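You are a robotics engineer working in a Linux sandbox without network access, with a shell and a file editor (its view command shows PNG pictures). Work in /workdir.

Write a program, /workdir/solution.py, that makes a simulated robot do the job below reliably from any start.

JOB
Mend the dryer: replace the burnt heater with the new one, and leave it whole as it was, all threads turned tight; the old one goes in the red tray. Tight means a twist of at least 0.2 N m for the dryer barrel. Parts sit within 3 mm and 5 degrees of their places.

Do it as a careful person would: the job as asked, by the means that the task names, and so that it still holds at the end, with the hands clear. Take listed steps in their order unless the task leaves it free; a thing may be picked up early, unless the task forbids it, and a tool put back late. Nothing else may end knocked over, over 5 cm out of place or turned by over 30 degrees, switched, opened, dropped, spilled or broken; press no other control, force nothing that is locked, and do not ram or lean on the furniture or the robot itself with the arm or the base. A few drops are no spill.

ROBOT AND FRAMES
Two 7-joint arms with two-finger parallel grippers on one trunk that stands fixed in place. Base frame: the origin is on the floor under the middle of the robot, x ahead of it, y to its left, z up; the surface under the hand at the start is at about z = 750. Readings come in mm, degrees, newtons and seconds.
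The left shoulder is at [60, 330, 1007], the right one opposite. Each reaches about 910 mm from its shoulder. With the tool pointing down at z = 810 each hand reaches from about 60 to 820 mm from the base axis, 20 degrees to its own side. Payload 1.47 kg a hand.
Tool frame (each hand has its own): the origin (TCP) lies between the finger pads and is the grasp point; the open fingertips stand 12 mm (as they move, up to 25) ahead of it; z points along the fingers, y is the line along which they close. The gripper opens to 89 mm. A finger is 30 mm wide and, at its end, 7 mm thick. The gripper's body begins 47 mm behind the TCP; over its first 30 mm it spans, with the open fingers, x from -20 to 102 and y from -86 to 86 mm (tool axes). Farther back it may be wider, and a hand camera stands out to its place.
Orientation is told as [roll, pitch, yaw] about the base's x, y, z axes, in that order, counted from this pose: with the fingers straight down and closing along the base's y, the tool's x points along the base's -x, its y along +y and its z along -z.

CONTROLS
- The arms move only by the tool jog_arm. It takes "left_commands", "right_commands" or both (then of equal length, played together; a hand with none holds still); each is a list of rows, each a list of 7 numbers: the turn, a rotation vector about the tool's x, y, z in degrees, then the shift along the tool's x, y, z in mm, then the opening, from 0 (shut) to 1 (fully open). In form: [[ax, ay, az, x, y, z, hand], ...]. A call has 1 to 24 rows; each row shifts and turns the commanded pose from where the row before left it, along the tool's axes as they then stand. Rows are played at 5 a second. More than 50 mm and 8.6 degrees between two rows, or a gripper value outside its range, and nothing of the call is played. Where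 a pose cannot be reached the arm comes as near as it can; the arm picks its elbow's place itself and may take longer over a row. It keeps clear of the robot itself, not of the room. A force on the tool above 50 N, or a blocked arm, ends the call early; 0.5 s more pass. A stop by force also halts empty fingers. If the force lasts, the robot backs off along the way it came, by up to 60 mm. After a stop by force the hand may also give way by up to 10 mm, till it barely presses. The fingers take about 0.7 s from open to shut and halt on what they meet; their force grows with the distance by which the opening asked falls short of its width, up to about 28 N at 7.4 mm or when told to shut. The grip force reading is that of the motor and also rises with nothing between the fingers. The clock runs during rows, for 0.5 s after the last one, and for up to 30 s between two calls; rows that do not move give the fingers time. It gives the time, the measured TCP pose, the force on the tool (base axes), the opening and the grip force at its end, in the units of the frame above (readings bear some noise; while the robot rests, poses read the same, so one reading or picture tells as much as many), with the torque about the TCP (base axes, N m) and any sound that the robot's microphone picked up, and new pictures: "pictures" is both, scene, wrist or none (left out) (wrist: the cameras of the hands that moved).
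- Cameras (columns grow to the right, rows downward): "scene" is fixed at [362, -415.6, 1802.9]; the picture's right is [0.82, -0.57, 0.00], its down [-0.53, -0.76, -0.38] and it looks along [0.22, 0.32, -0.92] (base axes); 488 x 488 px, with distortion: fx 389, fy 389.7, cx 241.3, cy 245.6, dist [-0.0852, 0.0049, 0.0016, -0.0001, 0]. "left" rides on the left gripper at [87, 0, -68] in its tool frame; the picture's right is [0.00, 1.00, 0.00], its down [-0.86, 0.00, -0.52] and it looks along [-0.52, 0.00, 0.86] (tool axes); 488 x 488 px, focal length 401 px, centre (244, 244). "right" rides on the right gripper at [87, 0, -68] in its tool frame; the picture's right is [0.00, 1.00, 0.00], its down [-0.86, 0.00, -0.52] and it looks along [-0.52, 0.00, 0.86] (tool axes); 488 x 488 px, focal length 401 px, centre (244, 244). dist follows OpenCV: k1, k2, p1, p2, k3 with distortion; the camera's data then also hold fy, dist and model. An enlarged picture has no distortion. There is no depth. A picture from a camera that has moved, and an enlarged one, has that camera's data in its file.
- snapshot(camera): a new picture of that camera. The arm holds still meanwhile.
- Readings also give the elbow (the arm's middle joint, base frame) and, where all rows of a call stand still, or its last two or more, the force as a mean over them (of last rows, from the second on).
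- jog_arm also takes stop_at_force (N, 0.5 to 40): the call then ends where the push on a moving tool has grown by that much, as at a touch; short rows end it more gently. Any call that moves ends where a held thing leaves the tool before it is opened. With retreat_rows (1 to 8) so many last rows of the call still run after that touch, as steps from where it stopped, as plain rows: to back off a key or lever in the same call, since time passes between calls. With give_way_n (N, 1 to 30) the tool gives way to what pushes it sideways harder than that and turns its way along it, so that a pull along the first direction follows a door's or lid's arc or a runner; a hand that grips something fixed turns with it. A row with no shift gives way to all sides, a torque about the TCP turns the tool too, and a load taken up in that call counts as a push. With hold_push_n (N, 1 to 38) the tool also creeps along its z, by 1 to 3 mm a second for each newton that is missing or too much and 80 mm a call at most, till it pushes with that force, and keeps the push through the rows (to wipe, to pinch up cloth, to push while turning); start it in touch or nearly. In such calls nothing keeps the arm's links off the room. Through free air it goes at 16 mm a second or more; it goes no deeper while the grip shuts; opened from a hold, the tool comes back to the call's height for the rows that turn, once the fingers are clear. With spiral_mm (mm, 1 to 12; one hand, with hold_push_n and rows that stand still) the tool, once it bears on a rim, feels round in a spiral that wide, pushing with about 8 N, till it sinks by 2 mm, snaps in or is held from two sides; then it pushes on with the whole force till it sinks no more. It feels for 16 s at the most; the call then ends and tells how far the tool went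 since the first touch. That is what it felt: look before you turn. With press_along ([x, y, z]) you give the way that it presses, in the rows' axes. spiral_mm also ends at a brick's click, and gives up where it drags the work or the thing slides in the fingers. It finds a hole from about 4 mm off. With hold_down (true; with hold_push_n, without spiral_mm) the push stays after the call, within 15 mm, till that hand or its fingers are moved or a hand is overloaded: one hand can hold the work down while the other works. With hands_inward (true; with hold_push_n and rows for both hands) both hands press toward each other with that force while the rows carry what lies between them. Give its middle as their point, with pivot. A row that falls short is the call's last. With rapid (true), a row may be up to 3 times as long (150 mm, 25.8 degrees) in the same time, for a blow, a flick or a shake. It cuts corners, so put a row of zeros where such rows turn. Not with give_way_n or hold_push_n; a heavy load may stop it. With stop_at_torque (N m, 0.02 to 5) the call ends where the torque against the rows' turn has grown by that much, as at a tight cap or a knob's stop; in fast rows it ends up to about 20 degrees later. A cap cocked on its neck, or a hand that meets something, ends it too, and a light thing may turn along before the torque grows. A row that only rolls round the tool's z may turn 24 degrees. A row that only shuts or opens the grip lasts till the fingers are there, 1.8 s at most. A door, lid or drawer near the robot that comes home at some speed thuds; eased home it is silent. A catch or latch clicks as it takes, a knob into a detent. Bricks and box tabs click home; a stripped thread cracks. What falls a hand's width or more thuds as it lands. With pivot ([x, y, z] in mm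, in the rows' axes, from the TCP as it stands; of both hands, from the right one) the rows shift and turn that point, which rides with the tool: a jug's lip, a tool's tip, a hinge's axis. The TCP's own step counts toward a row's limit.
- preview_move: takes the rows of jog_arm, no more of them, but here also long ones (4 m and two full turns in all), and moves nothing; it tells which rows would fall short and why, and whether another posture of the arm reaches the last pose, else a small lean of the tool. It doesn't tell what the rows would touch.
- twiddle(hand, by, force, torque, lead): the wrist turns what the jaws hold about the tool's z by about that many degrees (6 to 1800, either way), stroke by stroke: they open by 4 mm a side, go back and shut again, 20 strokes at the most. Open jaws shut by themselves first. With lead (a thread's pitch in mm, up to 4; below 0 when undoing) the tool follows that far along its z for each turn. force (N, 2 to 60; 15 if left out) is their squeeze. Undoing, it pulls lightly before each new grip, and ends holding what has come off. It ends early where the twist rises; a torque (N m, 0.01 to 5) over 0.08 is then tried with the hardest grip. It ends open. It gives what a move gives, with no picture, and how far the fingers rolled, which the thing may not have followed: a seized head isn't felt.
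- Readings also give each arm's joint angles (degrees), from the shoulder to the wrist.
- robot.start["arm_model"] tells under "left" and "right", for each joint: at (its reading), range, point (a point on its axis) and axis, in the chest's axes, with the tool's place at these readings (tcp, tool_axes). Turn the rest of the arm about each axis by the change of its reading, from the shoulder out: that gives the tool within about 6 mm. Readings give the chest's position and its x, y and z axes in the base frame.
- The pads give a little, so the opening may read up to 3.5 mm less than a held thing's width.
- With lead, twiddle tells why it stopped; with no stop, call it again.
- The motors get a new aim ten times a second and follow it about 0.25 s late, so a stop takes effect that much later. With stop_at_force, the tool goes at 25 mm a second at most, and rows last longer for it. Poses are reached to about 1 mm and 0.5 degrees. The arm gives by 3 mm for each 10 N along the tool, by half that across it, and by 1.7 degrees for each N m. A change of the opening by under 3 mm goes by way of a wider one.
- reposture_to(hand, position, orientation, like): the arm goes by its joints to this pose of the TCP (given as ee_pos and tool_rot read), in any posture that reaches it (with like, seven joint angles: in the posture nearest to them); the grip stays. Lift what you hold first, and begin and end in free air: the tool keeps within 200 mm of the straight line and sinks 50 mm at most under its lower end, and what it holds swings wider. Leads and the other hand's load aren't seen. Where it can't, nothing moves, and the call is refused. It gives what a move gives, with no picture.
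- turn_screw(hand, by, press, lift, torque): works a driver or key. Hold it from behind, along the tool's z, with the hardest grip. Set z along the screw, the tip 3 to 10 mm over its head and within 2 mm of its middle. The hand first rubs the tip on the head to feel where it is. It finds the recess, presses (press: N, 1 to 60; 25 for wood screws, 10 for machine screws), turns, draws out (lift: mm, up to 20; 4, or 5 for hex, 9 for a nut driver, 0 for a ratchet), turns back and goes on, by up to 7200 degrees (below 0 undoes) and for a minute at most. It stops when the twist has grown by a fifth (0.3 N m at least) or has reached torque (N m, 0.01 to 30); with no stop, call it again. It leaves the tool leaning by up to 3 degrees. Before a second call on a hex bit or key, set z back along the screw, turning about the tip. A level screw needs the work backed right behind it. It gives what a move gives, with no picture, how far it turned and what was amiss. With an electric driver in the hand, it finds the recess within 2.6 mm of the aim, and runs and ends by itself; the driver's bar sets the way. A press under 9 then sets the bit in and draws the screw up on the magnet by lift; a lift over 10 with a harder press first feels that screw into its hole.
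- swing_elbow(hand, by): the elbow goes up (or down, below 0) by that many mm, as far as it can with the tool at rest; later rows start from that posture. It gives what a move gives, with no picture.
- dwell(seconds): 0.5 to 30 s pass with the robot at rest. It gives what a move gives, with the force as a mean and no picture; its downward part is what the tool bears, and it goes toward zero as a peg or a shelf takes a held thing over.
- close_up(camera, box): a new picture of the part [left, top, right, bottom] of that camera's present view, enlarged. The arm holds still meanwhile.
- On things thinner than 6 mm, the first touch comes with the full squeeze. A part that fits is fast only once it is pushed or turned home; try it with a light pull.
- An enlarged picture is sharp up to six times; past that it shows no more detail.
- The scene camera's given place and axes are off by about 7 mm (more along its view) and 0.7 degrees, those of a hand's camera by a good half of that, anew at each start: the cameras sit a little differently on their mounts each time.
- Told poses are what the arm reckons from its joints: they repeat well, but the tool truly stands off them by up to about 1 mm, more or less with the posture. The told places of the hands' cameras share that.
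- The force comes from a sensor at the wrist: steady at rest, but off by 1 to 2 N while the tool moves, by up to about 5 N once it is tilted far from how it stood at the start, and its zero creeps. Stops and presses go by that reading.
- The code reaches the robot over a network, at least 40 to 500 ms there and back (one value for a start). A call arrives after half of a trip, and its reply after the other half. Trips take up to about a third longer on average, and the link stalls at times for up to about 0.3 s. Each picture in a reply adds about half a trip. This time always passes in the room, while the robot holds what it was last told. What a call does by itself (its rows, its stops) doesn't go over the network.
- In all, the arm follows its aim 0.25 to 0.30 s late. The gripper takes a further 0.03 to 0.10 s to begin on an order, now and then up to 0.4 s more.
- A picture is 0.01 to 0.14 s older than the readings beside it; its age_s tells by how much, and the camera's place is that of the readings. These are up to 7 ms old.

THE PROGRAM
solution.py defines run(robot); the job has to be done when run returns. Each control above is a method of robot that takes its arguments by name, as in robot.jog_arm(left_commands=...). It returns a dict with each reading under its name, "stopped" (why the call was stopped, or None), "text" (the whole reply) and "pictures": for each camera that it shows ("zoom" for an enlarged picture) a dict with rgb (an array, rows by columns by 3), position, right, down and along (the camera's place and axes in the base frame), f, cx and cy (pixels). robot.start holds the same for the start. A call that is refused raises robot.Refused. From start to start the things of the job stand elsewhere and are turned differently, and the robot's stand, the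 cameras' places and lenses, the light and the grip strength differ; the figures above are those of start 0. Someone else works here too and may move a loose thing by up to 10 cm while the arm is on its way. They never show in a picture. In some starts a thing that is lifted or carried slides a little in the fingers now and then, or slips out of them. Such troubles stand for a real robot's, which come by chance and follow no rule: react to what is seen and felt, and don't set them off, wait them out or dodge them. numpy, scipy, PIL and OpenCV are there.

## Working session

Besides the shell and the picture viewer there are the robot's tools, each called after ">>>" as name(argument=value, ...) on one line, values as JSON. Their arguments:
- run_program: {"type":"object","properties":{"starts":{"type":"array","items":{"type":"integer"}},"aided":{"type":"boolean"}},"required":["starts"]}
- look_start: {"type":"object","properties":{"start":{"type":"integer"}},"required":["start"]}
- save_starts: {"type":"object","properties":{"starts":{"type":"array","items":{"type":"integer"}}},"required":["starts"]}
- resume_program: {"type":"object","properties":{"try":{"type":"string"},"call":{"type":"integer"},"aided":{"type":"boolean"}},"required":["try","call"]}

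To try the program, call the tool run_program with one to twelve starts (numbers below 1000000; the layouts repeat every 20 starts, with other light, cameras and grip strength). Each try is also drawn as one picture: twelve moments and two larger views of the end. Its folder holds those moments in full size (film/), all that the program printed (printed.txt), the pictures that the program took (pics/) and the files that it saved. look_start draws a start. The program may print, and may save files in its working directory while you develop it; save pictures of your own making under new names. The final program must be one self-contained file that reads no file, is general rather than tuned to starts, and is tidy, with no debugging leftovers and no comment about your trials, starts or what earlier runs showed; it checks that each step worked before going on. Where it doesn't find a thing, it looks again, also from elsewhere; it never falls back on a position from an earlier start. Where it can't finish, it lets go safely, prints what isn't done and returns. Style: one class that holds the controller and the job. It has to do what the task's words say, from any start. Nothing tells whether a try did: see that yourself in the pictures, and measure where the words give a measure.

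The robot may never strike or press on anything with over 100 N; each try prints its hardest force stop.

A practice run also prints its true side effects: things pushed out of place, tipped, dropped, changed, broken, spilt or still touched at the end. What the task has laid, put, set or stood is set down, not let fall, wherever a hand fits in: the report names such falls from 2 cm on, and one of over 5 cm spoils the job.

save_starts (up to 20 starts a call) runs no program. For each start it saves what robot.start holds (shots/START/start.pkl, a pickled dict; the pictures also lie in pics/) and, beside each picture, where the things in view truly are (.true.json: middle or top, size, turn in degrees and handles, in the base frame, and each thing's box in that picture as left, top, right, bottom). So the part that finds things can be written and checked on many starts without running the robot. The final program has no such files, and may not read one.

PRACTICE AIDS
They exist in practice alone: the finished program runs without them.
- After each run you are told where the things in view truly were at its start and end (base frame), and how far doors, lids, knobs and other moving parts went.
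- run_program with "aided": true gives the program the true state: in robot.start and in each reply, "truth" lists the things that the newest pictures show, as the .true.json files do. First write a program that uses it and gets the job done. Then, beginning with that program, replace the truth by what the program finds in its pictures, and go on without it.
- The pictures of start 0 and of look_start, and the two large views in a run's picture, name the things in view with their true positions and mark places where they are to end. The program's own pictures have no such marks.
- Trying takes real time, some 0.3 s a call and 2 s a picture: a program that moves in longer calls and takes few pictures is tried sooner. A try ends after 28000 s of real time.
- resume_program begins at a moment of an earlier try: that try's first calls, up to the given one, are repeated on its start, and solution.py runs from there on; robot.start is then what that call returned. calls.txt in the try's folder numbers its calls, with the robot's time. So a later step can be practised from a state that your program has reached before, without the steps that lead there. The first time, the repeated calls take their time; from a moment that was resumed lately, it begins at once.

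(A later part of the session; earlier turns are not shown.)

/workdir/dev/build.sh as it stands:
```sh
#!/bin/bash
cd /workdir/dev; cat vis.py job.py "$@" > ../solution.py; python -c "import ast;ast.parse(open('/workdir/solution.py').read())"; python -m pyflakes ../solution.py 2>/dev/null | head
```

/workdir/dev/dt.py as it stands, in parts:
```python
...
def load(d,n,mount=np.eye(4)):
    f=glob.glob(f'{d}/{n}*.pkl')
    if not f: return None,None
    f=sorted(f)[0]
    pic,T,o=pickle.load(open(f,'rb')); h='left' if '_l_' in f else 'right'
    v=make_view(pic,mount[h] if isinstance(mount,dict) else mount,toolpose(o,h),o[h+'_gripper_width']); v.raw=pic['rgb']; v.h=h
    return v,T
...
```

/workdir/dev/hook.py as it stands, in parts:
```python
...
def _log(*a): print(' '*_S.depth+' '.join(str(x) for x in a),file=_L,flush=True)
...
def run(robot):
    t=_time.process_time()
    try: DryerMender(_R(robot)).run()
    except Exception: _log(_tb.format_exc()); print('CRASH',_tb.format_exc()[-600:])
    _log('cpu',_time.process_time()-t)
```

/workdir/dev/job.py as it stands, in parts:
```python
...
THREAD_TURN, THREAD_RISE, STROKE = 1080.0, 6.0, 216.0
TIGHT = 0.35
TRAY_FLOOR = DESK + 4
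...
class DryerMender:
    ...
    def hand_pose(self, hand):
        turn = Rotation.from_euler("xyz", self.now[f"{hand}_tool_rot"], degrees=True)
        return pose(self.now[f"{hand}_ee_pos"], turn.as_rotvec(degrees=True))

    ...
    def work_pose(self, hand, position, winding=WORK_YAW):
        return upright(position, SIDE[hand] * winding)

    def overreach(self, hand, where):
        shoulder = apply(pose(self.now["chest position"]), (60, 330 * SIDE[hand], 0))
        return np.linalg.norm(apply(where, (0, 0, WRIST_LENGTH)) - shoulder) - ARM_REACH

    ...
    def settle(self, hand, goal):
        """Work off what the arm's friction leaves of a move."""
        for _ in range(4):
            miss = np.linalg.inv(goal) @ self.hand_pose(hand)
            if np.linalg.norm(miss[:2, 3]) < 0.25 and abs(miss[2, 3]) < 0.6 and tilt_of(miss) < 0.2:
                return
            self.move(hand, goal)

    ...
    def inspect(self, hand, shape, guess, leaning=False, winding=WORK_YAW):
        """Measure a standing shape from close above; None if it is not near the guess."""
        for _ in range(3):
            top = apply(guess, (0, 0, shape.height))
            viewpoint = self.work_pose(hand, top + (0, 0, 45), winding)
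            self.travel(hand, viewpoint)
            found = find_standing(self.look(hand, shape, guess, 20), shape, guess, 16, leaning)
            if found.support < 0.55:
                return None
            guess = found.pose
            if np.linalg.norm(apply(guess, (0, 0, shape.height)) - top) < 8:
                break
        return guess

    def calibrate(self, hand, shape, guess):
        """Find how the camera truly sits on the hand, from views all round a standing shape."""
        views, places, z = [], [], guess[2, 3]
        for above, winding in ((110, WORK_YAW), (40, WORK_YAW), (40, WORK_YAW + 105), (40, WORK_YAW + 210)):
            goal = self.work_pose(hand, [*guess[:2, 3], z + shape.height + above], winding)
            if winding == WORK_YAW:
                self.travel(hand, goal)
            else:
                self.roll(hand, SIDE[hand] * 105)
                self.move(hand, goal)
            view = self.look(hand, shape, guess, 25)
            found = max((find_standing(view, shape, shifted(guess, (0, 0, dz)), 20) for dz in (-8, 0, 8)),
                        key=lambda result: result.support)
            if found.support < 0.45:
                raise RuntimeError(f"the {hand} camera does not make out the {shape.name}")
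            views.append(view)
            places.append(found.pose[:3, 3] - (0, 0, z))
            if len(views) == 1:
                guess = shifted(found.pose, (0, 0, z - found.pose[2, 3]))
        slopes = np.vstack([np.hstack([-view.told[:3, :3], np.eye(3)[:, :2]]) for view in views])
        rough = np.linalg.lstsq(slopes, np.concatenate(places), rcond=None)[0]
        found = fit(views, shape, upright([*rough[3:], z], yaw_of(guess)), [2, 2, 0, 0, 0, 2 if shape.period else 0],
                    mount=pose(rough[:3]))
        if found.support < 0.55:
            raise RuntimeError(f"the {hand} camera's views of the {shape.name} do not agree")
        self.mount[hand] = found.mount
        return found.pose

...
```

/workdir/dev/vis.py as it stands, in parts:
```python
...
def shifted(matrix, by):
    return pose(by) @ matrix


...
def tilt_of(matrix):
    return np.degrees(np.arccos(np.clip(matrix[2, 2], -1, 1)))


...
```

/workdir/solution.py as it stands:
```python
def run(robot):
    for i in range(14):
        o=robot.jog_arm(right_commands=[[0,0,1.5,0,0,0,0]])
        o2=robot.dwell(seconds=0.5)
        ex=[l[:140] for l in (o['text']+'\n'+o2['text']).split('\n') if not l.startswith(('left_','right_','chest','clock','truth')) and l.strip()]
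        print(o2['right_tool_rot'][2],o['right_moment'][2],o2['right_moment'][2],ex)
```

>>> resume_program(try="runs/013_start0", call=344)

```text
start 0: the program ran to its end; ended at 705 s after 28 calls; force stops 0; side effects: hd barrel is still touched; picture: runs/014_start0/film.png
truly, at the start (base frame, mm): new heater middle [507.0, 184.0, 779.0], turned -28.0 degrees; front grille middle [480.0, 15.0, 874.0], turned -90.0 degrees; dryer barrel middle [480.0, 15.0, 849.0], turned -90.0 degrees; dryer nozzle middle [480.0, 15.0, 903.0], turned -90.0 degrees; red tray top [551.0, -240.0, 754.0], turned -97.0 degrees; spare dryer body middle [480.0, -44.0, 793.0], turned -90.0 degrees; dryer jig middle [480.0, -30.0, 775.0], turned -90.0 degrees; red tray middle [551.0, -240.0, 765.0], turned -97.0 degrees; heater board middle [552.0, 246.0, 754.0], turned -99.0 degrees; spray trigger middle [736.0, -30.0, 917.0], turned to -0.0 degrees (shut 0.0, open 20.0)
truly, at the end (base frame, mm): new heater middle [480.0, 15.0, 838.0], turned -31.0 degrees; front grille middle [479.0, 15.0, 874.0], turned -92.0 degrees; dryer barrel middle [479.0, 15.0, 849.0], turned -91.0 degrees; dryer nozzle middle [479.0, 15.0, 903.0], turned -91.0 degrees; burnt heater middle [552.0, -241.0, 778.0], turned -106.0 degrees; red tray top [552.0, -240.0, 754.0], turned -97.0 degrees; spare dryer body middle [479.0, -44.0, 794.0], turned -91.0 degrees; dryer jig middle [480.0, -30.0, 775.0], turned -90.0 degrees; spray bottle middle [715.0, -36.0, 853.0], turned -165.0 degrees; spray trigger middle [736.0, -30.0, 917.0], turned to -0.0 degrees (shut 0.0, open 20.0); heater board middle [552.0, 246.0, 754.0], turned -99.0 degrees; red cloth middle [732.0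, 69.0, 761.0], its own corners [[675.0, 14.0, 756.0], [659.0, 26.0, 757.0], [794.0, 29.0, 759.0], [808.0, 36.0, 756.0]], 43% lying open; red tray middle [552.0, -240.0, 765.0], turned -97.0 degrees; tray middle [760.0, 33.0, 759.0], turned -93.0 degrees; middle desk drawer middle [520.0, -202.0, 628.0], slid to 0.0 (shut 0.0, open 350.0); kettle switch middle [878.0, 134.0, 947.0], turned to 0.0 degrees (shut 0.0, open 14.0)
truly, parts that move: spray trigger turns from 0 (shut) to 20 (open) degrees: -0 at the start, -0 to -0 on the way, -0 at the end; kettle switch turns from 0 (shut) to 14 (open) degrees: 0 at the start, 0 to 0 on the way, 0 at the end; middle desk drawer slides from 0 (shut) to 350 (open) mm: 0 at the start, 0 to 0 on the way, 0 at the end; top pedestal drawer slides from 0 (shut) to 350 (open) mm: 0 at the start, 0 to 0 on the way, 0 at the end; kettle lid turns from 0 (shut) to 80 (open) degrees: -0 at the start, -0 to -0 on the way, -0 at the end; left desk drawer slides from 0 (shut) to 350 (open) mm: 0 at the start, 0 to 0 on the way, 0 at the end
114.6 0.73 0.71 ["right joints allow a turn about the tool's z of: [100.0, -280.0]"]
113.0 0.8 0.8 ["right joints allow a turn about the tool's z of: [100.0, -280.0]"]
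111.6 0.88 0.77 ["right joints allow a turn about the tool's z of: [100.0, -280.0]"]
110.4 0.91 0.9 ["right joints allow a turn about the tool's z of: [100.0, -280.0]"]
108.6 0.8 0.82 ["right joints allow a turn about the tool's z of: [100.0, -290.0]"]
107.2 0.81 0.79 ["right joints allow a turn about the tool's z of: [100.0, -290.0]"]
105.1 0.41 0.45 ["right joints allow a turn about the tool's z of: [90.0, -290.0]"]
103.6 0.54 0.53 ["right joints allow a turn about the tool's z of: [90.0, -290.0]"]
102.0 0.49 0.46 ["right joints allow a turn about the tool's z of: [90.0, -290.0]"]
100.5 0.48 0.45 ["right joints allow a turn about the tool's z of: [90.0, -290.0]"]
99.0 0.45 0.43 ["right joints allow a turn about the tool's z of: [90.0, -290.0]"]
97.2 0.41 0.39 ["right joints allow a turn about the tool's z of: [90.0, -300.0]"]
95.5 0.37 0.36 ["right joints allow a turn about the tool's z of: [90.0, -300.0]"]
94.0 0.26 0.2 ["right joints allow a turn about the tool's z of: [80.0, -300.0]"]
```

```bash
cd /workdir; ls runs | tail -5; python - <<'EOF'
import json,glob,numpy as np
for s in range(20):
    T={}
    for f in glob.glob(f'shots/{s}/**/*.true.json',recursive=True):
        j=json.load(open(f)); 
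        for t in (j['things'] if isinstance(j,dict) else j):
            if 'centre' in t: T[t['name']]=t
    g=lambda *n: next((np.array(T[k]['centre']) for k in n if k in T),np.zeros(3))
    d=g('dryer barrel','dryer nozzle','front grille'); h=g('new heater'); tr=g('red tray')
    print(s,d[:2],'R %.0f L %.0f'%(np.hypot(d[0]-60,d[1]+330),np.hypot(d[0]-60,d[1]-330)),'heater',h,'L %.0f'%np.hypot(h[0]-60,h[1]-330),'tray',tr[:2],'R %.0f'%np.hypot(tr[0]-60,tr[1]+330))
EOF
```

```text
012_start9
013_start0
013_start1
013_start5
014_start0
0 [480.  15.] R 544 L 525 heater [507. 184. 779.] L 470 tray [ 551. -240.] R 499
1 [480. -85.] R 486 L 590 heater [571. 146. 782.] L 543 tray [ 548. -334.] R 488
2 [480. -35.] R 513 L 556 heater [418.  86. 774.] L 433 tray [ 551. -298.] R 492
3 [580. -35.] R 598 L 635 heater [686. 120. 774.] L 660 tray [0. 0.] R 335
4 [430. -35.] R 473 L 520 heater [479. 238. 782.] L 429 tray [ 501. -287.] R 443
5 [630.  15.] R 666 L 651 heater [573. 175. 774.] L 536 tray [0. 0.] R 335
6 [480.  65.] R 577 L 497 heater [587. 245. 782.] L 534 tray [ 549. -198.] R 507
7 [530. -35.] R 555 L 595 heater [493. 106. 774.] L 488 tray [ 586. -286.] R 528
8 [480. -85.] R 486 L 590 heater [479.  73. 778.] L 492 tray [0. 0.] R 335
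9 [580.  15.] R 624 L 608 heater [522. 155. 774.] L 494 tray [0. 0.] R 335
10 [480. -35.] R 513 L 556 heater [498. 132. 780.] L 481 tray [ 557. -307.] R 498
11 [480.  15.] R 544 L 525 heater [478. 173. 774.] L 447 tray [ 533. -255.] R 479
12 [430. 115.] R 579 L 428 heater [535. 474. 774.] L 496 tray [ 503. -145.] R 480
13 [430. -35.] R 473 L 520 heater [574. 255. 774.] L 519 tray [ 493. -296.] R 434
14 [580. -35.] R 598 L 635 heater [565. 260. 778.] L 510 tray [0. 0.] R 335
15 [480.  15.] R 544 L 525 heater [445. 122. 774.] L 438 tray [ 562. -236.] R 511
16 [630. -35.] R 642 L 677 heater [703. 251. 782.] L 648 tray [0. 0.] R 335
17 [580. -35.] R 598 L 635 heater [698.  79. 774.] L 686 tray [0. 0.] R 335
18 [430. -35.] R 473 L 520 heater [485. 277. 778.] L 428 tray [ 494. -306.] R 435
19 [530.  65.] R 614 L 540 heater [632. 329. 779.] L 572 tray [ 600. -202.] R 555
```

```bash
cd /workdir/dev; python - <<'EOF'
import re
s=open('job.py').read()
s=s.replace('''        for _ in range(4):
            miss = np.linalg.inv(goal) @ self.hand_pose(hand)
            if np.linalg.norm(miss[:2, 3]) < 0.25 and abs(miss[2, 3]) < 0.6 and tilt_of(miss) < 0.2:''','''        for _ in range(3):
            miss = np.linalg.inv(goal) @ self.hand_pose(hand)
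            if np.linalg.norm(miss[:2, 3]) < 0.5 and abs(miss[2, 3]) < 1.0 and tilt_of(miss) < 0.45:''')
s=s.replace('''            goal = self.work_pose(hand, [*guess[:2, 3], z + shape.height + above], winding)
''','''            goal = self.work_pose(hand, [*guess[:2, 3], z + shape.height + above], winding)
            while self.overreach(hand, goal) > -3 and goal[2, 3] > z + shape.height + 40:
                goal = shifted(goal, (0, 0, -5))
''')
s=s.replace('TIGHT = 0.35','TIGHT = 0.42')
open('job.py','w').write(s)
h=open('hook.py').read()
h=h.replace("    t=_time.process_time()\n","    t=_time.process_time(); import os; _log(os.getcwd())\n")
open('hook.py','w').write(h)
EOF
./build.sh hook.py
```

```text
(no output)
```

>>> run_program(starts=[22,23,24,25,26,27,28,29,30,36,37,39], aided=true)

```text
start 22: the program ran to its end; ended at 527 s after 325 calls; force stops 0; side effects: none; picture: runs/015_start22/film.png
truly, at the start (base frame, mm): new heater middle [418.0, 86.0, 774.0], turned 86.0 degrees; front grille middle [480.0, -35.0, 874.0], turned -90.0 degrees; dryer barrel middle [480.0, -35.0, 849.0], turned -90.0 degrees; dryer nozzle middle [480.0, -35.0, 903.0], turned -90.0 degrees; red tray top [551.0, -298.0, 754.0], turned -86.0 degrees; red tray middle [551.0, -298.0, 765.0], turned -86.0 degrees; spare dryer body middle [480.0, -94.0, 793.0], turned -90.0 degrees; dryer jig middle [480.0, -80.0, 775.0], turned -90.0 degrees; heater board middle [530.0, 191.0, 754.0], turned -74.0 degrees; spray bottle middle [715.0, -86.0, 853.0], turned -165.0 degrees
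truly, at the end (base frame, mm): new heater middle [481.0, -35.0, 838.0], turned 88.0 degrees; front grille middle [481.0, -36.0, 874.0], turned -91.0 degrees; dryer barrel middle [481.0, -35.0, 849.0], turned -95.0 degrees; dryer nozzle middle [481.0, -35.0, 903.0], turned -95.0 degrees; burnt heater middle [551.0, -298.0, 778.0], turned -109.0 degrees; red tray top [551.0, -298.0, 754.0], turned -86.0 degrees; red tray middle [551.0, -298.0, 765.0], turned -86.0 degrees; mug middle [660.0, -545.0, 792.0], turned -125.0 degrees; heater board middle [530.0, 191.0, 754.0], turned -74.0 degrees; coaster middle [430.0, -720.0, 753.0], turned -78.0 degrees
truly, parts that move: spray trigger turns from 0 (shut) to 20 (open) degrees: -0 at the start, -0 to -0 on the way, -0 at the end; kettle switch turns from 0 (shut) to 14 (open) degrees: 0 at the start, 0 to 0 on the way, 0 at the end; middle desk drawer slides from 0 (shut) to 350 (open) mm: 0 at the start, 0 to 0 on the way, 0 at the end; left desk drawer slides from 0 (shut) to 350 (open) mm: 0 at the start, 0 to 0 on the way, 0 at the end

start 23: the program ran to its end; ended at 550 s after 298 calls; force stops 0; side effects: none; picture: runs/015_start23/film.png
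truly, at the start (base frame, mm): new heater middle [686.0, 120.0, 774.0], turned 115.0 degrees; front grille middle [580.0, -35.0, 874.0], turned -90.0 degrees; dryer barrel middle [580.0, -35.0, 849.0], turned -90.0 degrees; dryer nozzle middle [580.0, -35.0, 903.0], turned -90.0 degrees; red tray top [652.0, -310.0, 754.0], turned -91.0 degrees; spare dryer body middle [580.0, -94.0, 793.0], turned -90.0 degrees; heater board middle [590.0, 178.0, 754.0], turned -96.0 degrees; dryer jig middle [580.0, -80.0, 775.0], turned -90.0 degrees
truly, at the end (base frame, mm): new heater middle [581.0, -35.0, 838.0], turned 89.0 degrees; front grille middle [581.0, -35.0, 874.0], turned -89.0 degrees; dryer barrel middle [581.0, -36.0, 849.0], turned -91.0 degrees; dryer nozzle middle [581.0, -36.0, 903.0], turned -91.0 degrees; burnt heater middle [652.0, -310.0, 778.0], turned -114.0 degrees; red tray top [652.0, -310.0, 754.0], turned -91.0 degrees; red tray middle [652.0, -310.0, 765.0], turned -91.0 degrees; heater board middle [590.0, 178.0, 754.0], turned -96.0 degrees
truly, parts that move: spray trigger turns from 0 (shut) to 20 (open) degrees: -0 at the start, -0 to -0 on the way, -0 at the end; kettle switch turns from 0 (shut) to 14 (open) degrees: 0 at the start, 0 to 0 on the way, 0 at the end; middle desk drawer slides from 0 (shut) to 350 (open) mm: 0 at the start, 0 to 0 on the way, 0 at the end; top pedestal drawer slides from 0 (shut) to 350 (open) mm: 0 at the start, 0 to 0 on the way, 0 at the end; kettle lid turns from 0 (shut) to 80 (open) degrees: -0 at the start, -0 to -0 on the way, -0 at the end; left desk drawer slides from 0 (shut) to 350 (open) mm: 0 at the start, 0 to 0 on the way, 0 at the end

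start 24: the program ran to its end; ended at 488 s after 289 calls; force stops 0; side effects: none; picture: runs/015_start24/film.png
truly, at the start (base frame, mm): new heater middle [479.0, 238.0, 782.0], turned 174.0 degrees; front grille middle [430.0, -35.0, 874.0], turned -90.0 degrees; dryer barrel middle [430.0, -35.0, 849.0], turned -90.0 degrees; dryer nozzle middle [430.0, -35.0, 903.0], turned -90.0 degrees; red tray top [501.0, -287.0, 754.0], turned -87.0 degrees; spare dryer body middle [430.0, -94.0, 793.0], turned -90.0 degrees; red tray middle [501.0, -287.0, 765.0], turned -87.0 degrees; dryer jig middle [430.0, -80.0, 775.0], turned -90.0 degrees; heater board middle [518.0, 241.0, 754.0], turned -84.0 degrees; spray bottle middle [665.0, -86.0, 853.0], turned -165.0 degrees
truly, at the end (base frame, mm): new heater middle [431.0, -34.0, 838.0], turned 149.0 degrees; front grille middle [432.0, -34.0, 874.0], turned -88.0 degrees; dryer barrel middle [431.0, -35.0, 849.0], turned -90.0 degrees; dryer nozzle middle [431.0, -35.0, 903.0], turned -90.0 degrees; burnt heater middle [501.0, -288.0, 778.0], turned 114.0 degrees; red tray top [501.0, -287.0, 754.0], turned -87.0 degrees; red tray middle [501.0, -287.0, 765.0], turned -87.0 degrees; mug middle [610.0, -545.0, 792.0], turned -125.0 degrees; heater board middle [518.0, 241.0, 754.0], turned -84.0 degrees; coaster middle [380.0, -720.0, 753.0], turned -78.0 degrees
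truly, parts that move: kettle switch turns from 0 (shut) to 14 (open) degrees: 0 at the start, 0 to 0 on the way, 0 at the end; kettle lid turns from 0 (shut) to 80 (open) degrees: -0 at the start, -0 to -0 on the way, -0 at the end; spray trigger turns from 0 (shut) to 20 (open) degrees: -0 at the start, -0 to -0 on the way, -0 at the end; middle desk drawer slides from 0 (shut) to 350 (open) mm: 0 at the start, 0 to 0 on the way, 0 at the end; left desk drawer slides from 0 (shut) to 350 (open) mm: 0 at the start, 0 to 0 on the way, 0 at the end

start 25: the program ran to its end; ended at 508 s after 296 calls; force stops 0; side effects: none; picture: runs/015_start25/film.png
truly, at the start (base frame, mm): new heater middle [573.0, 175.0, 774.0], turned 142.0 degrees; front grille middle [630.0, 15.0, 874.0], turned -90.0 degrees; dryer barrel middle [630.0, 15.0, 849.0], turned -90.0 degrees; dryer nozzle middle [630.0, 15.0, 903.0], turned -90.0 degrees; red tray top [716.0, -241.0, 754.0], turned -96.0 degrees
truly, at the end (base frame, mm): new heater middle [631.0, 15.0, 838.0], turned 89.0 degrees; front grille middle [632.0, 15.0, 874.0], turned -107.0 degrees; dryer barrel middle [631.0, 15.0, 849.0], turned -90.0 degrees; dryer nozzle middle [631.0, 14.0, 903.0], turned -90.0 degrees; burnt heater middle [717.0, -242.0, 778.0], turned -109.0 degrees; red tray top [716.0, -241.0, 754.0], turned -96.0 degrees; heater board middle [679.0, 290.0, 754.0], turned -103.0 degrees
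truly, parts that move: spray trigger turns from 0 (shut) to 20 (open) degrees: -0 at the start, -0 to -0 on the way, -0 at the end; kettle switch turns from 0 (shut) to 14 (open) degrees: 0 at the start, 0 to 0 on the way, 0 at the end; middle desk drawer slides from 0 (shut) to 350 (open) mm: 0 at the start, 0 to 0 on the way, 0 at the end; top pedestal drawer slides from 0 (shut) to 350 (open) mm: 0 at the start, 0 to 0 on the way, 0 at the end; left desk drawer slides from 0 (shut) to 350 (open) mm: 0 at the start, 0 to 0 on the way, 0 at the end

start 26: the program ran to its end; ended at 466 s after 292 calls; force stops 0; side effects: none; picture: runs/015_start26/film.png
truly, at the start (base frame, mm): new heater middle [587.0, 245.0, 782.0], turned -76.0 degrees; front grille middle [480.0, 65.0, 874.0], turned -90.0 degrees; dryer barrel middle [480.0, 65.0, 849.0], turned -90.0 degrees; dryer nozzle middle [480.0, 65.0, 903.0], turned -90.0 degrees; burnt heater middle [480.0, 65.0, 838.0], turned -90.0 degrees; red tray top [549.0, -198.0, 754.0], turned -97.0 degrees; spare dryer body middle [480.0, 6.0, 793.0], turned -90.0 degrees; dryer jig middle [480.0, 20.0, 775.0], turned -90.0 degrees; red tray middle [549.0, -198.0, 765.0], turned -97.0 degrees; heater board middle [545.0, 262.0, 754.0], turned -85.0 degrees; spray bottle middle [715.0, 14.0, 853.0], turned -165.0 degrees
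truly, at the end (base frame, mm): new heater middle [481.0, 64.0, 838.0], turned -91.0 degrees; front grille middle [480.0, 64.0, 874.0], turned -105.0 degrees; dryer barrel middle [481.0, 64.0, 849.0], turned -91.0 degrees; dryer nozzle middle [481.0, 64.0, 903.0], turned -91.0 degrees; burnt heater middle [548.0, -198.0, 778.0], turned 104.0 degrees; red tray top [549.0, -198.0, 754.0], turned -97.0 degrees; coaster middle [430.0, -620.0, 753.0], turned -78.0 degrees; heater board middle [545.0, 262.0, 754.0], turned -85.0 degrees; mug middle [660.0, -445.0, 792.0], turned -125.0 degrees; teaspoon middle [555.0, -650.0, 757.0], turned 98.0 degrees; red tray middle [549.0, -198.0, 765.0], turned -97.0 degrees; teaspoon middle [600.0, -645.0, 757.0], turned 94.0 degrees; remote mute button middle [466.0, -738.0, 769.0], slid to -0.0 (shut 0.0, open 2.0)
truly, parts that move: spray trigger turns from 0 (shut) to 20 (open) degrees: -0 at the start, -0 to -0 on the way, -0 at the end; kettle switch turns from 0 (shut) to 14 (open) degrees: 0 at the start, 0 to 0 on the way, 0 at the end; middle desk drawer slides from 0 (shut) to 350 (open) mm: 0 at the start, 0 to 0 on the way, 0 at the end; kettle lid turns from 0 (shut) to 80 (open) degrees: -0 at the start, -0 to -0 on the way, -0 at the end; left desk drawer slides from 0 (shut) to 350 (open) mm: 0 at the start, 0 to 0 on the way, 0 at the end; remote mute button slides from 0 (shut) to 2 (open) mm: -0 at the start, -0 to -0 on the way, -0 at the end

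start 27: the program ran to its end; ended at 315 s after 161 calls; force stops 1, the hardest at 50 N; side effects: hd heater is still touched; picture: runs/015_start27/film.png
truly, at the start (base frame, mm): new heater middle [493.0, 106.0, 774.0], turned -173.0 degrees; front grille middle [530.0, -35.0, 874.0], turned -90.0 degrees; dryer barrel middle [530.0, -35.0, 849.0], turned -90.0 degrees; dryer nozzle middle [530.0, -35.0, 903.0], turned -90.0 degrees; burnt heater middle [530.0, -35.0, 838.0], turned -90.0 degrees; red tray top [586.0, -286.0, 754.0], turned -88.0 degrees; red tray middle [586.0, -286.0, 765.0], turned -88.0 degrees; spare dryer body middle [530.0, -94.0, 793.0], turned -90.0 degrees; dryer jig middle [530.0, -80.0, 775.0], turned -90.0 degrees; spray trigger middle [786.0, -80.0, 917.0], turned to -0.0 degrees (shut 0.0, open 20.0)
truly, at the end (base frame, mm): new heater middle [492.0, 106.0, 774.0], turned -174.0 degrees; heat shield middle [446.0, -421.0, 777.0], turned -89.0 degrees; front grille middle [446.0, -422.0, 807.0], turned -89.0 degrees; dryer barrel middle [461.0, -286.0, 795.0], turned -90.0 degrees; dryer nozzle middle [461.0, -286.0, 849.0], turned -90.0 degrees; burnt heater middle [588.0, -286.0, 778.0], turned 116.0 degrees; red tray top [586.0, -286.0, 754.0], turned -88.0 degrees; spare dryer body middle [530.0, -94.0, 793.0], turned -90.0 degrees; heater board middle [603.0, 243.0, 754.0], turned -68.0 degrees; dryer jig middle [530.0, -80.0, 775.0], turned -90.0 degrees; red cloth middle [782.0, 19.0, 761.0], its own corners [[725.0, -36.0, 756.0], [709.0, -25.0, 757.0], [844.0, -21.0, 759.0], [858.0, -14.0, 756.0]], 43% lying open; left desk drawer middle [570.0, 378.0, 628.0], slid to 0.0 (shut 0.0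, open 350.0); spray bottle middle [765.0, -86.0, 853.0], turned -165.0 degrees; tray middle [810.0, -17.0, 759.0], turned -93.0 degrees; spray trigger middle [786.0, -80.0, 917.0], turned to -0.0 degrees (shut 0.0, open 20.0); red tray middle [586.0, -286.0, 765.0], turned -88.0 degrees
truly, parts that move: spray trigger turns from 0 (shut) to 20 (open) degrees: -0 at the start, -0 to -0 on the way, -0 at the end; kettle switch turns from 0 (shut) to 14 (open) degrees: 0 at the start, 0 to 0 on the way, 0 at the end; middle desk drawer slides from 0 (shut) to 350 (open) mm: 0 at the start, 0 to 0 on the way, 0 at the end; left desk drawer slides from 0 (shut) to 350 (open) mm: 0 at the start, 0 to 0 on the way, 0 at the end
Stopped because the left arm was stopped: stopped in row 1 (left hand): the force on the tool passed its limit at 50 N (the readings are from after the stop); the commanded pose is now the measured one. Not done: fit the new heater; refit the heat shield; screw the barrel on tight; move the hands clear.

start 28: the program ran to its end; ended at 492 s after 297 calls; force stops 0; side effects: none; picture: runs/015_start28/film.png
truly, at the start (base frame, mm): new heater middle [479.0, 73.0, 778.0], turned 87.0 degrees; front grille middle [480.0, -85.0, 874.0], turned -90.0 degrees; dryer barrel middle [480.0, -85.0, 849.0], turned -90.0 degrees; dryer nozzle middle [480.0, -85.0, 903.0], turned -90.0 degrees; red tray top [545.0, -346.0, 754.0], turned -96.0 degrees; spare dryer body middle [480.0, -144.0, 793.0], turned -90.0 degrees; dryer jig middle [480.0, -130.0, 775.0], turned -90.0 degrees; red tray middle [545.0, -346.0, 765.0], turned -96.0 degrees; heater board middle [542.0, 150.0, 754.0], turned -73.0 degrees; spray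 bottle middle [715.0, -136.0, 853.0], turned -165.0 degrees
truly, at the end (base frame, mm): new heater middle [481.0, -86.0, 838.0], turned 89.0 degrees; front grille middle [481.0, -86.0, 874.0], turned -103.0 degrees; dryer barrel middle [481.0, -86.0, 849.0], turned -92.0 degrees; dryer nozzle middle [481.0, -86.0, 903.0], turned -92.0 degrees; burnt heater middle [546.0, -345.0, 778.0], turned -110.0 degrees; red tray top [545.0, -346.0, 754.0], turned -96.0 degrees; red tray middle [545.0, -346.0, 765.0], turned -96.0 degrees; mug middle [660.0, -595.0, 792.0], turned -125.0 degrees; spare dryer body middle [480.0, -144.0, 793.0], turned -91.0 degrees; dryer jig middle [480.0, -130.0, 775.0], turned -90.0 degrees; heater board middle [542.0, 150.0, 754.0], turned -73.0 degrees
truly, parts that move: spray trigger turns from 0 (shut) to 20 (open) degrees: -0 at the start, -0 to -0 on the way, -0 at the end; kettle switch turns from 0 (shut) to 14 (open) degrees: 0 at the start, 0 to 0 on the way, 0 at the end; middle desk drawer slides from 0 (shut) to 350 (open) mm: 0 at the start, 0 to 0 on the way, 0 at the end; top pedestal drawer slides from 0 (shut) to 350 (open) mm: 0 at the start, 0 to 0 on the way, 0 at the end; left desk drawer slides from 0 (shut) to 350 (open) mm: 0 at the start, 0 to 0 on the way, 0 at the end; kettle lid turns from 0 (shut) to 80 (open) degrees: -0 at the start, -0 to -0 on the way, -0 at the end

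start 29: the program ran to its end; ended at 571 s after 302 calls; force stops 0; side effects: none; picture: runs/015_start29/film.png
truly, at the start (base frame, mm): new heater middle [522.0, 155.0, 774.0], turned 50.0 degrees; front grille middle [580.0, 15.0, 874.0], turned -90.0 degrees; dryer barrel middle [580.0, 15.0, 849.0], turned -90.0 degrees; dryer nozzle middle [580.0, 15.0, 903.0], turned -90.0 degrees; red tray top [654.0, -242.0, 754.0], turned -75.0 degrees; spare dryer body middle [580.0, -44.0, 793.0], turned -90.0 degrees; heater board middle [566.0, 273.0, 754.0], turned -91.0 degrees
truly, at the end (base frame, mm): new heater middle [581.0, 15.0, 838.0], turned 90.0 degrees; front grille middle [581.0, 15.0, 874.0], turned -90.0 degrees; dryer barrel middle [581.0, 15.0, 849.0], turned -91.0 degrees; dryer nozzle middle [581.0, 14.0, 903.0], turned -91.0 degrees; burnt heater middle [653.0, -243.0, 778.0], turned 129.0 degrees; red tray top [654.0, -242.0, 754.0], turned -75.0 degrees; heater board middle [566.0, 273.0, 754.0], turned -91.0 degrees; coaster middle [530.0, -670.0, 753.0], turned -78.0 degrees; red tray middle [654.0, -242.0, 765.0], turned -75.0 degrees
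truly, parts that move: spray trigger turns from 0 (shut) to 20 (open) degrees: -0 at the start, -0 to -0 on the way, -0 at the end; kettle switch turns from 0 (shut) to 14 (open) degrees: 0 at the start, 0 to 0 on the way, 0 at the end; middle desk drawer slides from 0 (shut) to 350 (open) mm: 0 at the start, 0 to 0 on the way, 0 at the end; left desk drawer slides from 0 (shut) to 350 (open) mm: 0 at the start, 0 to 0 on the way, 0 at the end

start 30: the program ran to its end; ended at 509 s after 304 calls; force stops 0; side effects: none; picture: runs/015_start30/film.png
truly, at the start (base frame, mm): new heater middle [498.0, 132.0, 780.0], turned 111.0 degrees; front grille middle [480.0, -35.0, 874.0], turned -90.0 degrees; dryer barrel middle [480.0, -35.0, 849.0], turned -90.0 degrees; dryer nozzle middle [480.0, -35.0, 903.0], turned -90.0 degrees; red tray top [557.0, -307.0, 754.0], turned -94.0 degrees; spare dryer body middle [480.0, -94.0, 793.0], turned -90.0 degrees
truly, at the end (base frame, mm): new heater middle [481.0, -34.0, 838.0], turned 149.0 degrees; front grille middle [482.0, -35.0, 874.0], turned -96.0 degrees; dryer barrel middle [481.0, -35.0, 849.0], turned -91.0 degrees; dryer nozzle middle [481.0, -35.0, 903.0], turned -91.0 degrees; burnt heater middle [558.0, -308.0, 778.0], turned -109.0 degrees; red tray top [557.0, -307.0, 754.0], turned -94.0 degrees; red tray middle [557.0, -307.0, 765.0], turned -94.0 degrees; mug middle [660.0, -545.0, 792.0], turned -125.0 degrees; heater board middle [545.0, 191.0, 754.0], turned -101.0 degrees; coaster middle [430.0, -720.0, 753.0], turned -78.0 degrees
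truly, parts that move: spray trigger turns from 0 (shut) to 20 (open) degrees: -0 at the start, -0 to -0 on the way, -0 at the end; kettle switch turns from 0 (shut) to 14 (open) degrees: 0 at the start, 0 to 0 on the way, 0 at the end; middle desk drawer slides from 0 (shut) to 350 (open) mm: 0 at the start, 0 to 0 on the way, 0 at the end; kettle lid turns from 0 (shut) to 80 (open) degrees: -0 at the start, -0 to -0 on the way, -0 at the end; left desk drawer slides from 0 (shut) to 350 (open) mm: 0 at the start, 0 to 0 on the way, 0 at the end

start 36: the program ran to its end; ended at 615 s after 299 calls; force stops 0; side effects: none; picture: runs/015_start36/film.png
truly, at the start (base frame, mm): new heater middle [703.0, 251.0, 782.0], turned 33.0 degrees; front grille middle [630.0, -35.0, 874.0], turned -90.0 degrees; dryer barrel middle [630.0, -35.0, 849.0], turned -90.0 degrees; dryer nozzle middle [630.0, -35.0, 903.0], turned -90.0 degrees; red tray top [684.0, -289.0, 754.0], turned -88.0 degrees; spare dryer body middle [630.0, -94.0, 793.0], turned -90.0 degrees; dryer jig middle [630.0, -80.0, 775.0], turned -90.0 degrees
truly, at the end (base frame, mm): new heater middle [631.0, -35.0, 838.0], turned 89.0 degrees; front grille middle [632.0, -34.0, 874.0], turned -91.0 degrees; dryer barrel middle [631.0, -35.0, 849.0], turned -91.0 degrees; dryer nozzle middle [631.0, -35.0, 903.0], turned -91.0 degrees; burnt heater middle [681.0, -290.0, 778.0], turned 115.0 degrees; red tray top [684.0, -289.0, 754.0], turned -88.0 degrees; red tray middle [684.0, -289.0, 765.0], turned -88.0 degrees
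truly, parts that move: kettle switch turns from 0 (shut) to 14 (open) degrees: 0 at the start, 0 to 0 on the way, 0 at the end; middle desk drawer slides from 0 (shut) to 350 (open) mm: 0 at the start, 0 to 0 on the way, 0 at the end; top pedestal drawer slides from 0 (shut) to 350 (open) mm: 0 at the start, 0 to 0 on the way, 0 at the end; kettle lid turns from 0 (shut) to 80 (open) degrees: -0 at the start, -0 to -0 on the way, -0 at the end; left desk drawer slides from 0 (shut) to 350 (open) mm: 0 at the start, 0 to 0 on the way, 0 at the end

start 37: the program ran to its end; ended at 582 s after 315 calls; force stops 0; side effects: hd body tipped; hd body was pushed out of place; hd shield is still touched; hd grille is still touched; picture: runs/015_start37/film.png
truly, at the start (base frame, mm): new heater middle [698.0, 79.0, 774.0], turned 90.0 degrees; front grille middle [580.0, -35.0, 874.0], turned -90.0 degrees; dryer barrel middle [580.0, -35.0, 849.0], turned -90.0 degrees; dryer nozzle middle [580.0, -35.0, 903.0], turned -90.0 degrees; red tray top [654.0, -295.0, 754.0], turned -70.0 degrees; spare dryer body middle [580.0, -94.0, 793.0], turned -90.0 degrees; heater board middle [613.0, 189.0, 754.0], turned -74.0 degrees
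truly, at the end (base frame, mm): new heater middle [626.0, -20.0, 833.0], turned 32.0 degrees; heat shield middle [584.0, -34.0, 896.0], turned -93.0 degrees; front grille middle [584.0, -35.0, 951.0], turned -89.0 degrees; dryer barrel middle [495.0, -218.0, 778.0], turned -170.0 degrees; dryer nozzle middle [486.0, -165.0, 778.0], turned -168.0 degrees; burnt heater middle [657.0, -294.0, 778.0], turned 129.0 degrees; red tray top [654.0, -295.0, 754.0], turned -70.0 degrees; spare dryer body middle [605.0, -88.0, 813.0], turned -81.0 degrees; dryer jig middle [580.0, -80.0, 775.0], turned -90.0 degrees; spray trigger middle [836.0, -80.0, 917.0], turned to -0.0 degrees (shut 0.0, open 20.0); spray bottle middle [815.0, -86.0, 853.0], turned -165.0 degrees; heater board middle [613.0, 189.0, 754.0], turned -74.0 degrees; red cloth middle [832.0, 19.0, 761.0], its own corners [[775.0, -36.0, 756.0], [759.0, -25.0, 757.0], [894.0, -21.0, 759.0], [908.0, -14.0, 756.0]], 43% lying open; red tray middle [654.0, -295.0, 765.0], turned -70.0 degrees; tray middle [860.0, -17.0, 759.0], turned -93.0 degrees; middle desk drawer middle [620.0, -252.0, 628.0], slid to 0.0 (shut 0.0, open 350.0)
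truly, parts that move: spray trigger turns from 0 (shut) to 20 (open) degrees: -0 at the start, -0 to -0 on the way, -0 at the end; kettle switch turns from 0 (shut) to 14 (open) degrees: 0 at the start, 0 to 0 on the way, 0 at the end; middle desk drawer slides from 0 (shut) to 350 (open) mm: 0 at the start, 0 to 0 on the way, 0 at the end; top pedestal drawer slides from 0 (shut) to 350 (open) mm: 0 at the start, 0 to 0 on the way, 0 at the end; kettle lid turns from 0 (shut) to 80 (open) degrees: -0 at the start, -0 to -0 on the way, -0 at the end
Stopped because the heat shield does not go onto its seat. Not done: refit the heat shield; screw the barrel on tight; move the hands clear.

start 39: the program ran to its end; ended at 276 s after 163 calls; force stops 0; side effects: none; picture: runs/015_start39/film.png
truly, at the start (base frame, mm): new heater middle [632.0, 329.0, 779.0], turned -136.0 degrees; front grille middle [530.0, 65.0, 874.0], turned -90.0 degrees; dryer barrel middle [530.0, 65.0, 849.0], turned -90.0 degrees; dryer nozzle middle [530.0, 65.0, 903.0], turned -90.0 degrees; red tray top [600.0, -202.0, 754.0], turned -89.0 degrees; spare dryer body middle [530.0, 6.0, 793.0], turned -90.0 degrees
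truly, at the end (base frame, mm): new heater middle [632.0, 329.0, 779.0], turned -136.0 degrees; heat shield middle [446.0, -305.0, 777.0], turned -90.0 degrees; front grille middle [445.0, -306.0, 807.0], turned -90.0 degrees; dryer barrel middle [460.0, -170.0, 795.0], turned -89.0 degrees; dryer nozzle middle [460.0, -170.0, 849.0], turned -89.0 degrees; burnt heater middle [599.0, -203.0, 778.0], turned 115.0 degrees; red tray top [600.0, -202.0, 754.0], turned -89.0 degrees; heater board middle [558.0, 292.0, 754.0], turned -121.0 degrees; glass middle [855.0, 444.0, 800.0], turned -70.0 degrees; left desk drawer middle [570.0, 478.0, 628.0], slid to 0.0 (shut 0.0, open 350.0); red cloth middle [782.0, 119.0, 761.0], its own corners [[725.0, 64.0, 756.0], [709.0, 75.0, 757.0], [844.0, 79.0, 759.0], [858.0, 86.0, 756.0]], 43% lying open; kettle middle [932.0, 258.0, 858.0], turned -93.0 degrees; spare dryer body middle [530.0, 6.0, 793.0], turned -89.0 degrees; kettle base middle [934.0, 285.0, 762.0], turned -93.0 degrees; tray middle [810.0, 83.0, 759.0], turned -93.0 degrees; kettle lid middle [934.0, 285.0, 942.0], turned to -0.0 degrees (shut 0.0, open 80.0)
truly, parts that move: spray trigger turns from 0 (shut) to 20 (open) degrees: -0 at the start, -0 to -0 on the way, -0 at the end; kettle switch turns from 0 (shut) to 14 (open) degrees: 0 at the start, 0 to 0 on the way, 0 at the end; middle desk drawer slides from 0 (shut) to 350 (open) mm: 0 at the start, 0 to 0 on the way, 0 at the end; kettle lid turns from 0 (shut) to 80 (open) degrees: -0 at the start, -0 to -0 on the way, -0 at the end; left desk drawer slides from 0 (shut) to 350 (open) mm: 0 at the start, 0 to 0 on the way, 0 at the end
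Stopped because the new heater is not between the fingers. Not done: fit the new heater; refit the heat shield; screw the barrel on tight; move the hands clear.
```

```bash
cd /workdir/runs; for s in 27 39; do echo == $s; sed -n '/> pick_from_desk left/,$p' 015_start$s/log.txt | cut -c1-175 | head -32; done
```

```text
== 27
 > pick_from_desk left new heater call 150
  > inspect left new heater <491.6 104.4 757.7 0.1 -0.0 6.7> True call 150
   .151 t294 l n5 529.5 -36.4 925.7 | -0.5 0.2 -130.1 F -0.3 0.0 0.5 M 0.01 -0.05 -0.01 w 88.8 J7 74  
   .152 t299 l n24 496.5 84.5 924.2 | -0.2 -0.1 49.7 F -0.3 -0.2 0.4 M 0.03 -0.05 0.0 w 88.8 J7 -104  
   .153 t301 l n6 491.7 104.9 924.0 | -0.2 -0.1 19.9 F -0.3 -0.1 0.1 M 0.02 -0.05 0.0 w 88.8 J7 -134  
   .154 t303 l n5 492.0 104.6 850.7 | 0.0 0.0 20.0 F -0.6 0.0 0.5 M 0.01 -0.09 -0.01 w 88.8 J7 -137  
   ~ find_standing v35 new heater <492.2 105.7 750.7 -0.1 0.0 6.7> sup 0.86 err [-0.8 -0.3  0.7] ttilt 0 tyaw -173.0
  < inspect <492.2 105.7 750.7 -0.1 0.0 6.7> 
  > close_on left new heater <492.2 105.7 750.7 -0.1 0.0 6.7> <492.2 105.7 787.7 -0.1 0.0 36.7> call 155
   .156 t307 l n5 491.5 105.6 828.8 | 0.1 0.0 36.7 F -0.5 -0.2 0.2 M 0.03 -0.08 -0.01 w 88.8 J7 -122  
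   .157 t308 l n2 491.6 105.5 828.9 | 0.0 0.0 36.7 F -0.4 0.0 0.2 M 0.01 -0.06 0.0 w 62.0 J7 -122  
   .158 t311 l n9 492.8 105.6 793.5 | 0.1 0.0 36.7 F -0.6 -0.1 0.5 M 0.01 -0.09 0.0 w 62.0 J7 -124  
   .159 t312 l n3 492.1 105.9 788.6 | 0.0 0.0 36.6 F -0.5 0.2 0.1 M -0.02 -0.08 0.0 w 62.0 J7 -124  
   ~ find_held v36 new heater <492.4 105.9 750.7 -0.1 -0.1 6.7> sup 0.82 err [-0.6 -0.1  0.7] ttilt 0 tyaw -173.0
   > grip left new heater call 160
    .161 t315 l n2 492.1 105.9 789.0 | 0.0 0.4 36.6 F -0.5 -0.1 0.4 M 0.03 -0.08 -0.02 w 37.6 J7 -125 STOP stopped in row 1 (left hand): the force on the tool passed its limit
   ! grip RuntimeError('the left arm was stopped: stopped in row 1 (left hand): the force on the tool passed its limit at 50 N (the readings are from after the stop); the comm
  ! close_on RuntimeError('the left arm was stopped: stopped in row 1 (left hand): the force on the tool passed its limit at 50 N (the readings are from after the stop); the c
 ! pick_from_desk RuntimeError('the left arm was stopped: stopped in row 1 (left hand): the force on the tool passed its limit at 50 N (the readings are from after the stop); 
! fit_new_heater RuntimeError('the left arm was stopped: stopped in row 1 (left hand): the force on the tool passed its limit at 50 N (the readings are from after the stop); t
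cpu 27.463874256
== 39
 > pick_from_desk left new heater call 150
  > inspect left new heater <621.0 322.2 760.5 -12.5 8.0 -14.9> True call 150
   .151 t254 l n5 522.7 63.7 925.3 | 0.0 -0.1 -129.9 F -0.1 0.3 0.3 M -0.06 -0.01 0.01 w 88.8 J7 47  
   .152 t259 l n24 609.5 285.0 924.1 | 0.1 0.0 56.1 F -0.1 -0.1 0.3 M -0.01 0.0 -0.01 w 88.8 J7 -135  
   .153 t261 l n7 627.7 332.2 924.4 | 0.0 0.2 20.0 F 0.0 0.1 0.5 M -0.02 0.0 0.0 w 88.8 J7 -174  
   .154 t263 l n5 626.8 332.0 851.8 | 0.0 -0.1 20.0 F -0.2 0.1 0.5 M -0.03 -0.04 0.0 w 88.8 J7 -175  
   ~ find_standing v35 new heater <651.6 335.8 758.3 2.1 -21.3 -9.4> sup 0.59 err [10.9  6.   1.7] ttilt 14 tyaw -136.0
  < inspect <651.6 335.8 758.3 2.1 -21.3 -9.4> 
  > close_on left new heater <651.6 335.8 758.3 2.1 -21.3 -9.4> <638.2 334.5 792.8 2.1 -21.3 20.6> call 155
   .156 t266 l n5 623.9 333.2 830.3 | -5.9 -20.6 21.6 F 0.7 0.2 0.8 M -0.04 0.15 0.0 w 88.8 J7 -176  
   .157 t267 l n2 623.9 333.1 830.3 | -5.9 -20.6 21.6 F 0.8 0.2 0.8 M -0.05 0.16 0.0 w 62.0 J7 -176  
   .158 t270 l n9 636.5 334.2 799.2 | -5.8 -20.6 21.6 F 0.7 0.5 0.7 M -0.08 0.14 -0.02 w 62.0 J7 -169  
   .159 t271 l n3 637.7 334.8 792.6 | -5.8 -20.6 21.6 F 0.8 0.3 0.2 M -0.05 0.12 -0.01 w 62.0 J7 -168  
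   .160 t272 l n3 638.9 334.8 792.6 | -5.8 -20.6 21.6 F 0.9 0.4 0.7 M -0.06 0.17 -0.01 w 62.0 J7 -167  
   .161 t273 l n3 637.9 334.4 792.8 | -5.8 -20.6 21.6 F 0.7 0.2 0.9 M -0.03 0.14 0.0 w 62.0 J7 -166  
   ~ find_held v36 new heater <646.4 333.6 765.1 3.2 -24.5 -10.7> sup 0.44 err [4.4 3.3 7.9] ttilt 14 tyaw -136.0
   .163 t276 l n5 637.6 333.7 838.9 | -5.7 -20.3 21.6 F 0.9 0.4 0.6 M -0.08 0.16 -0.03 w 62.0 J7 -161  
  ! close_on LookupError('the new heater is not between the fingers')
 ! pick_from_desk LookupError('the new heater is not between the fingers')
! fit_new_heater LookupError('the new heater is not between the fingers')
cpu 27.100242727999998
```

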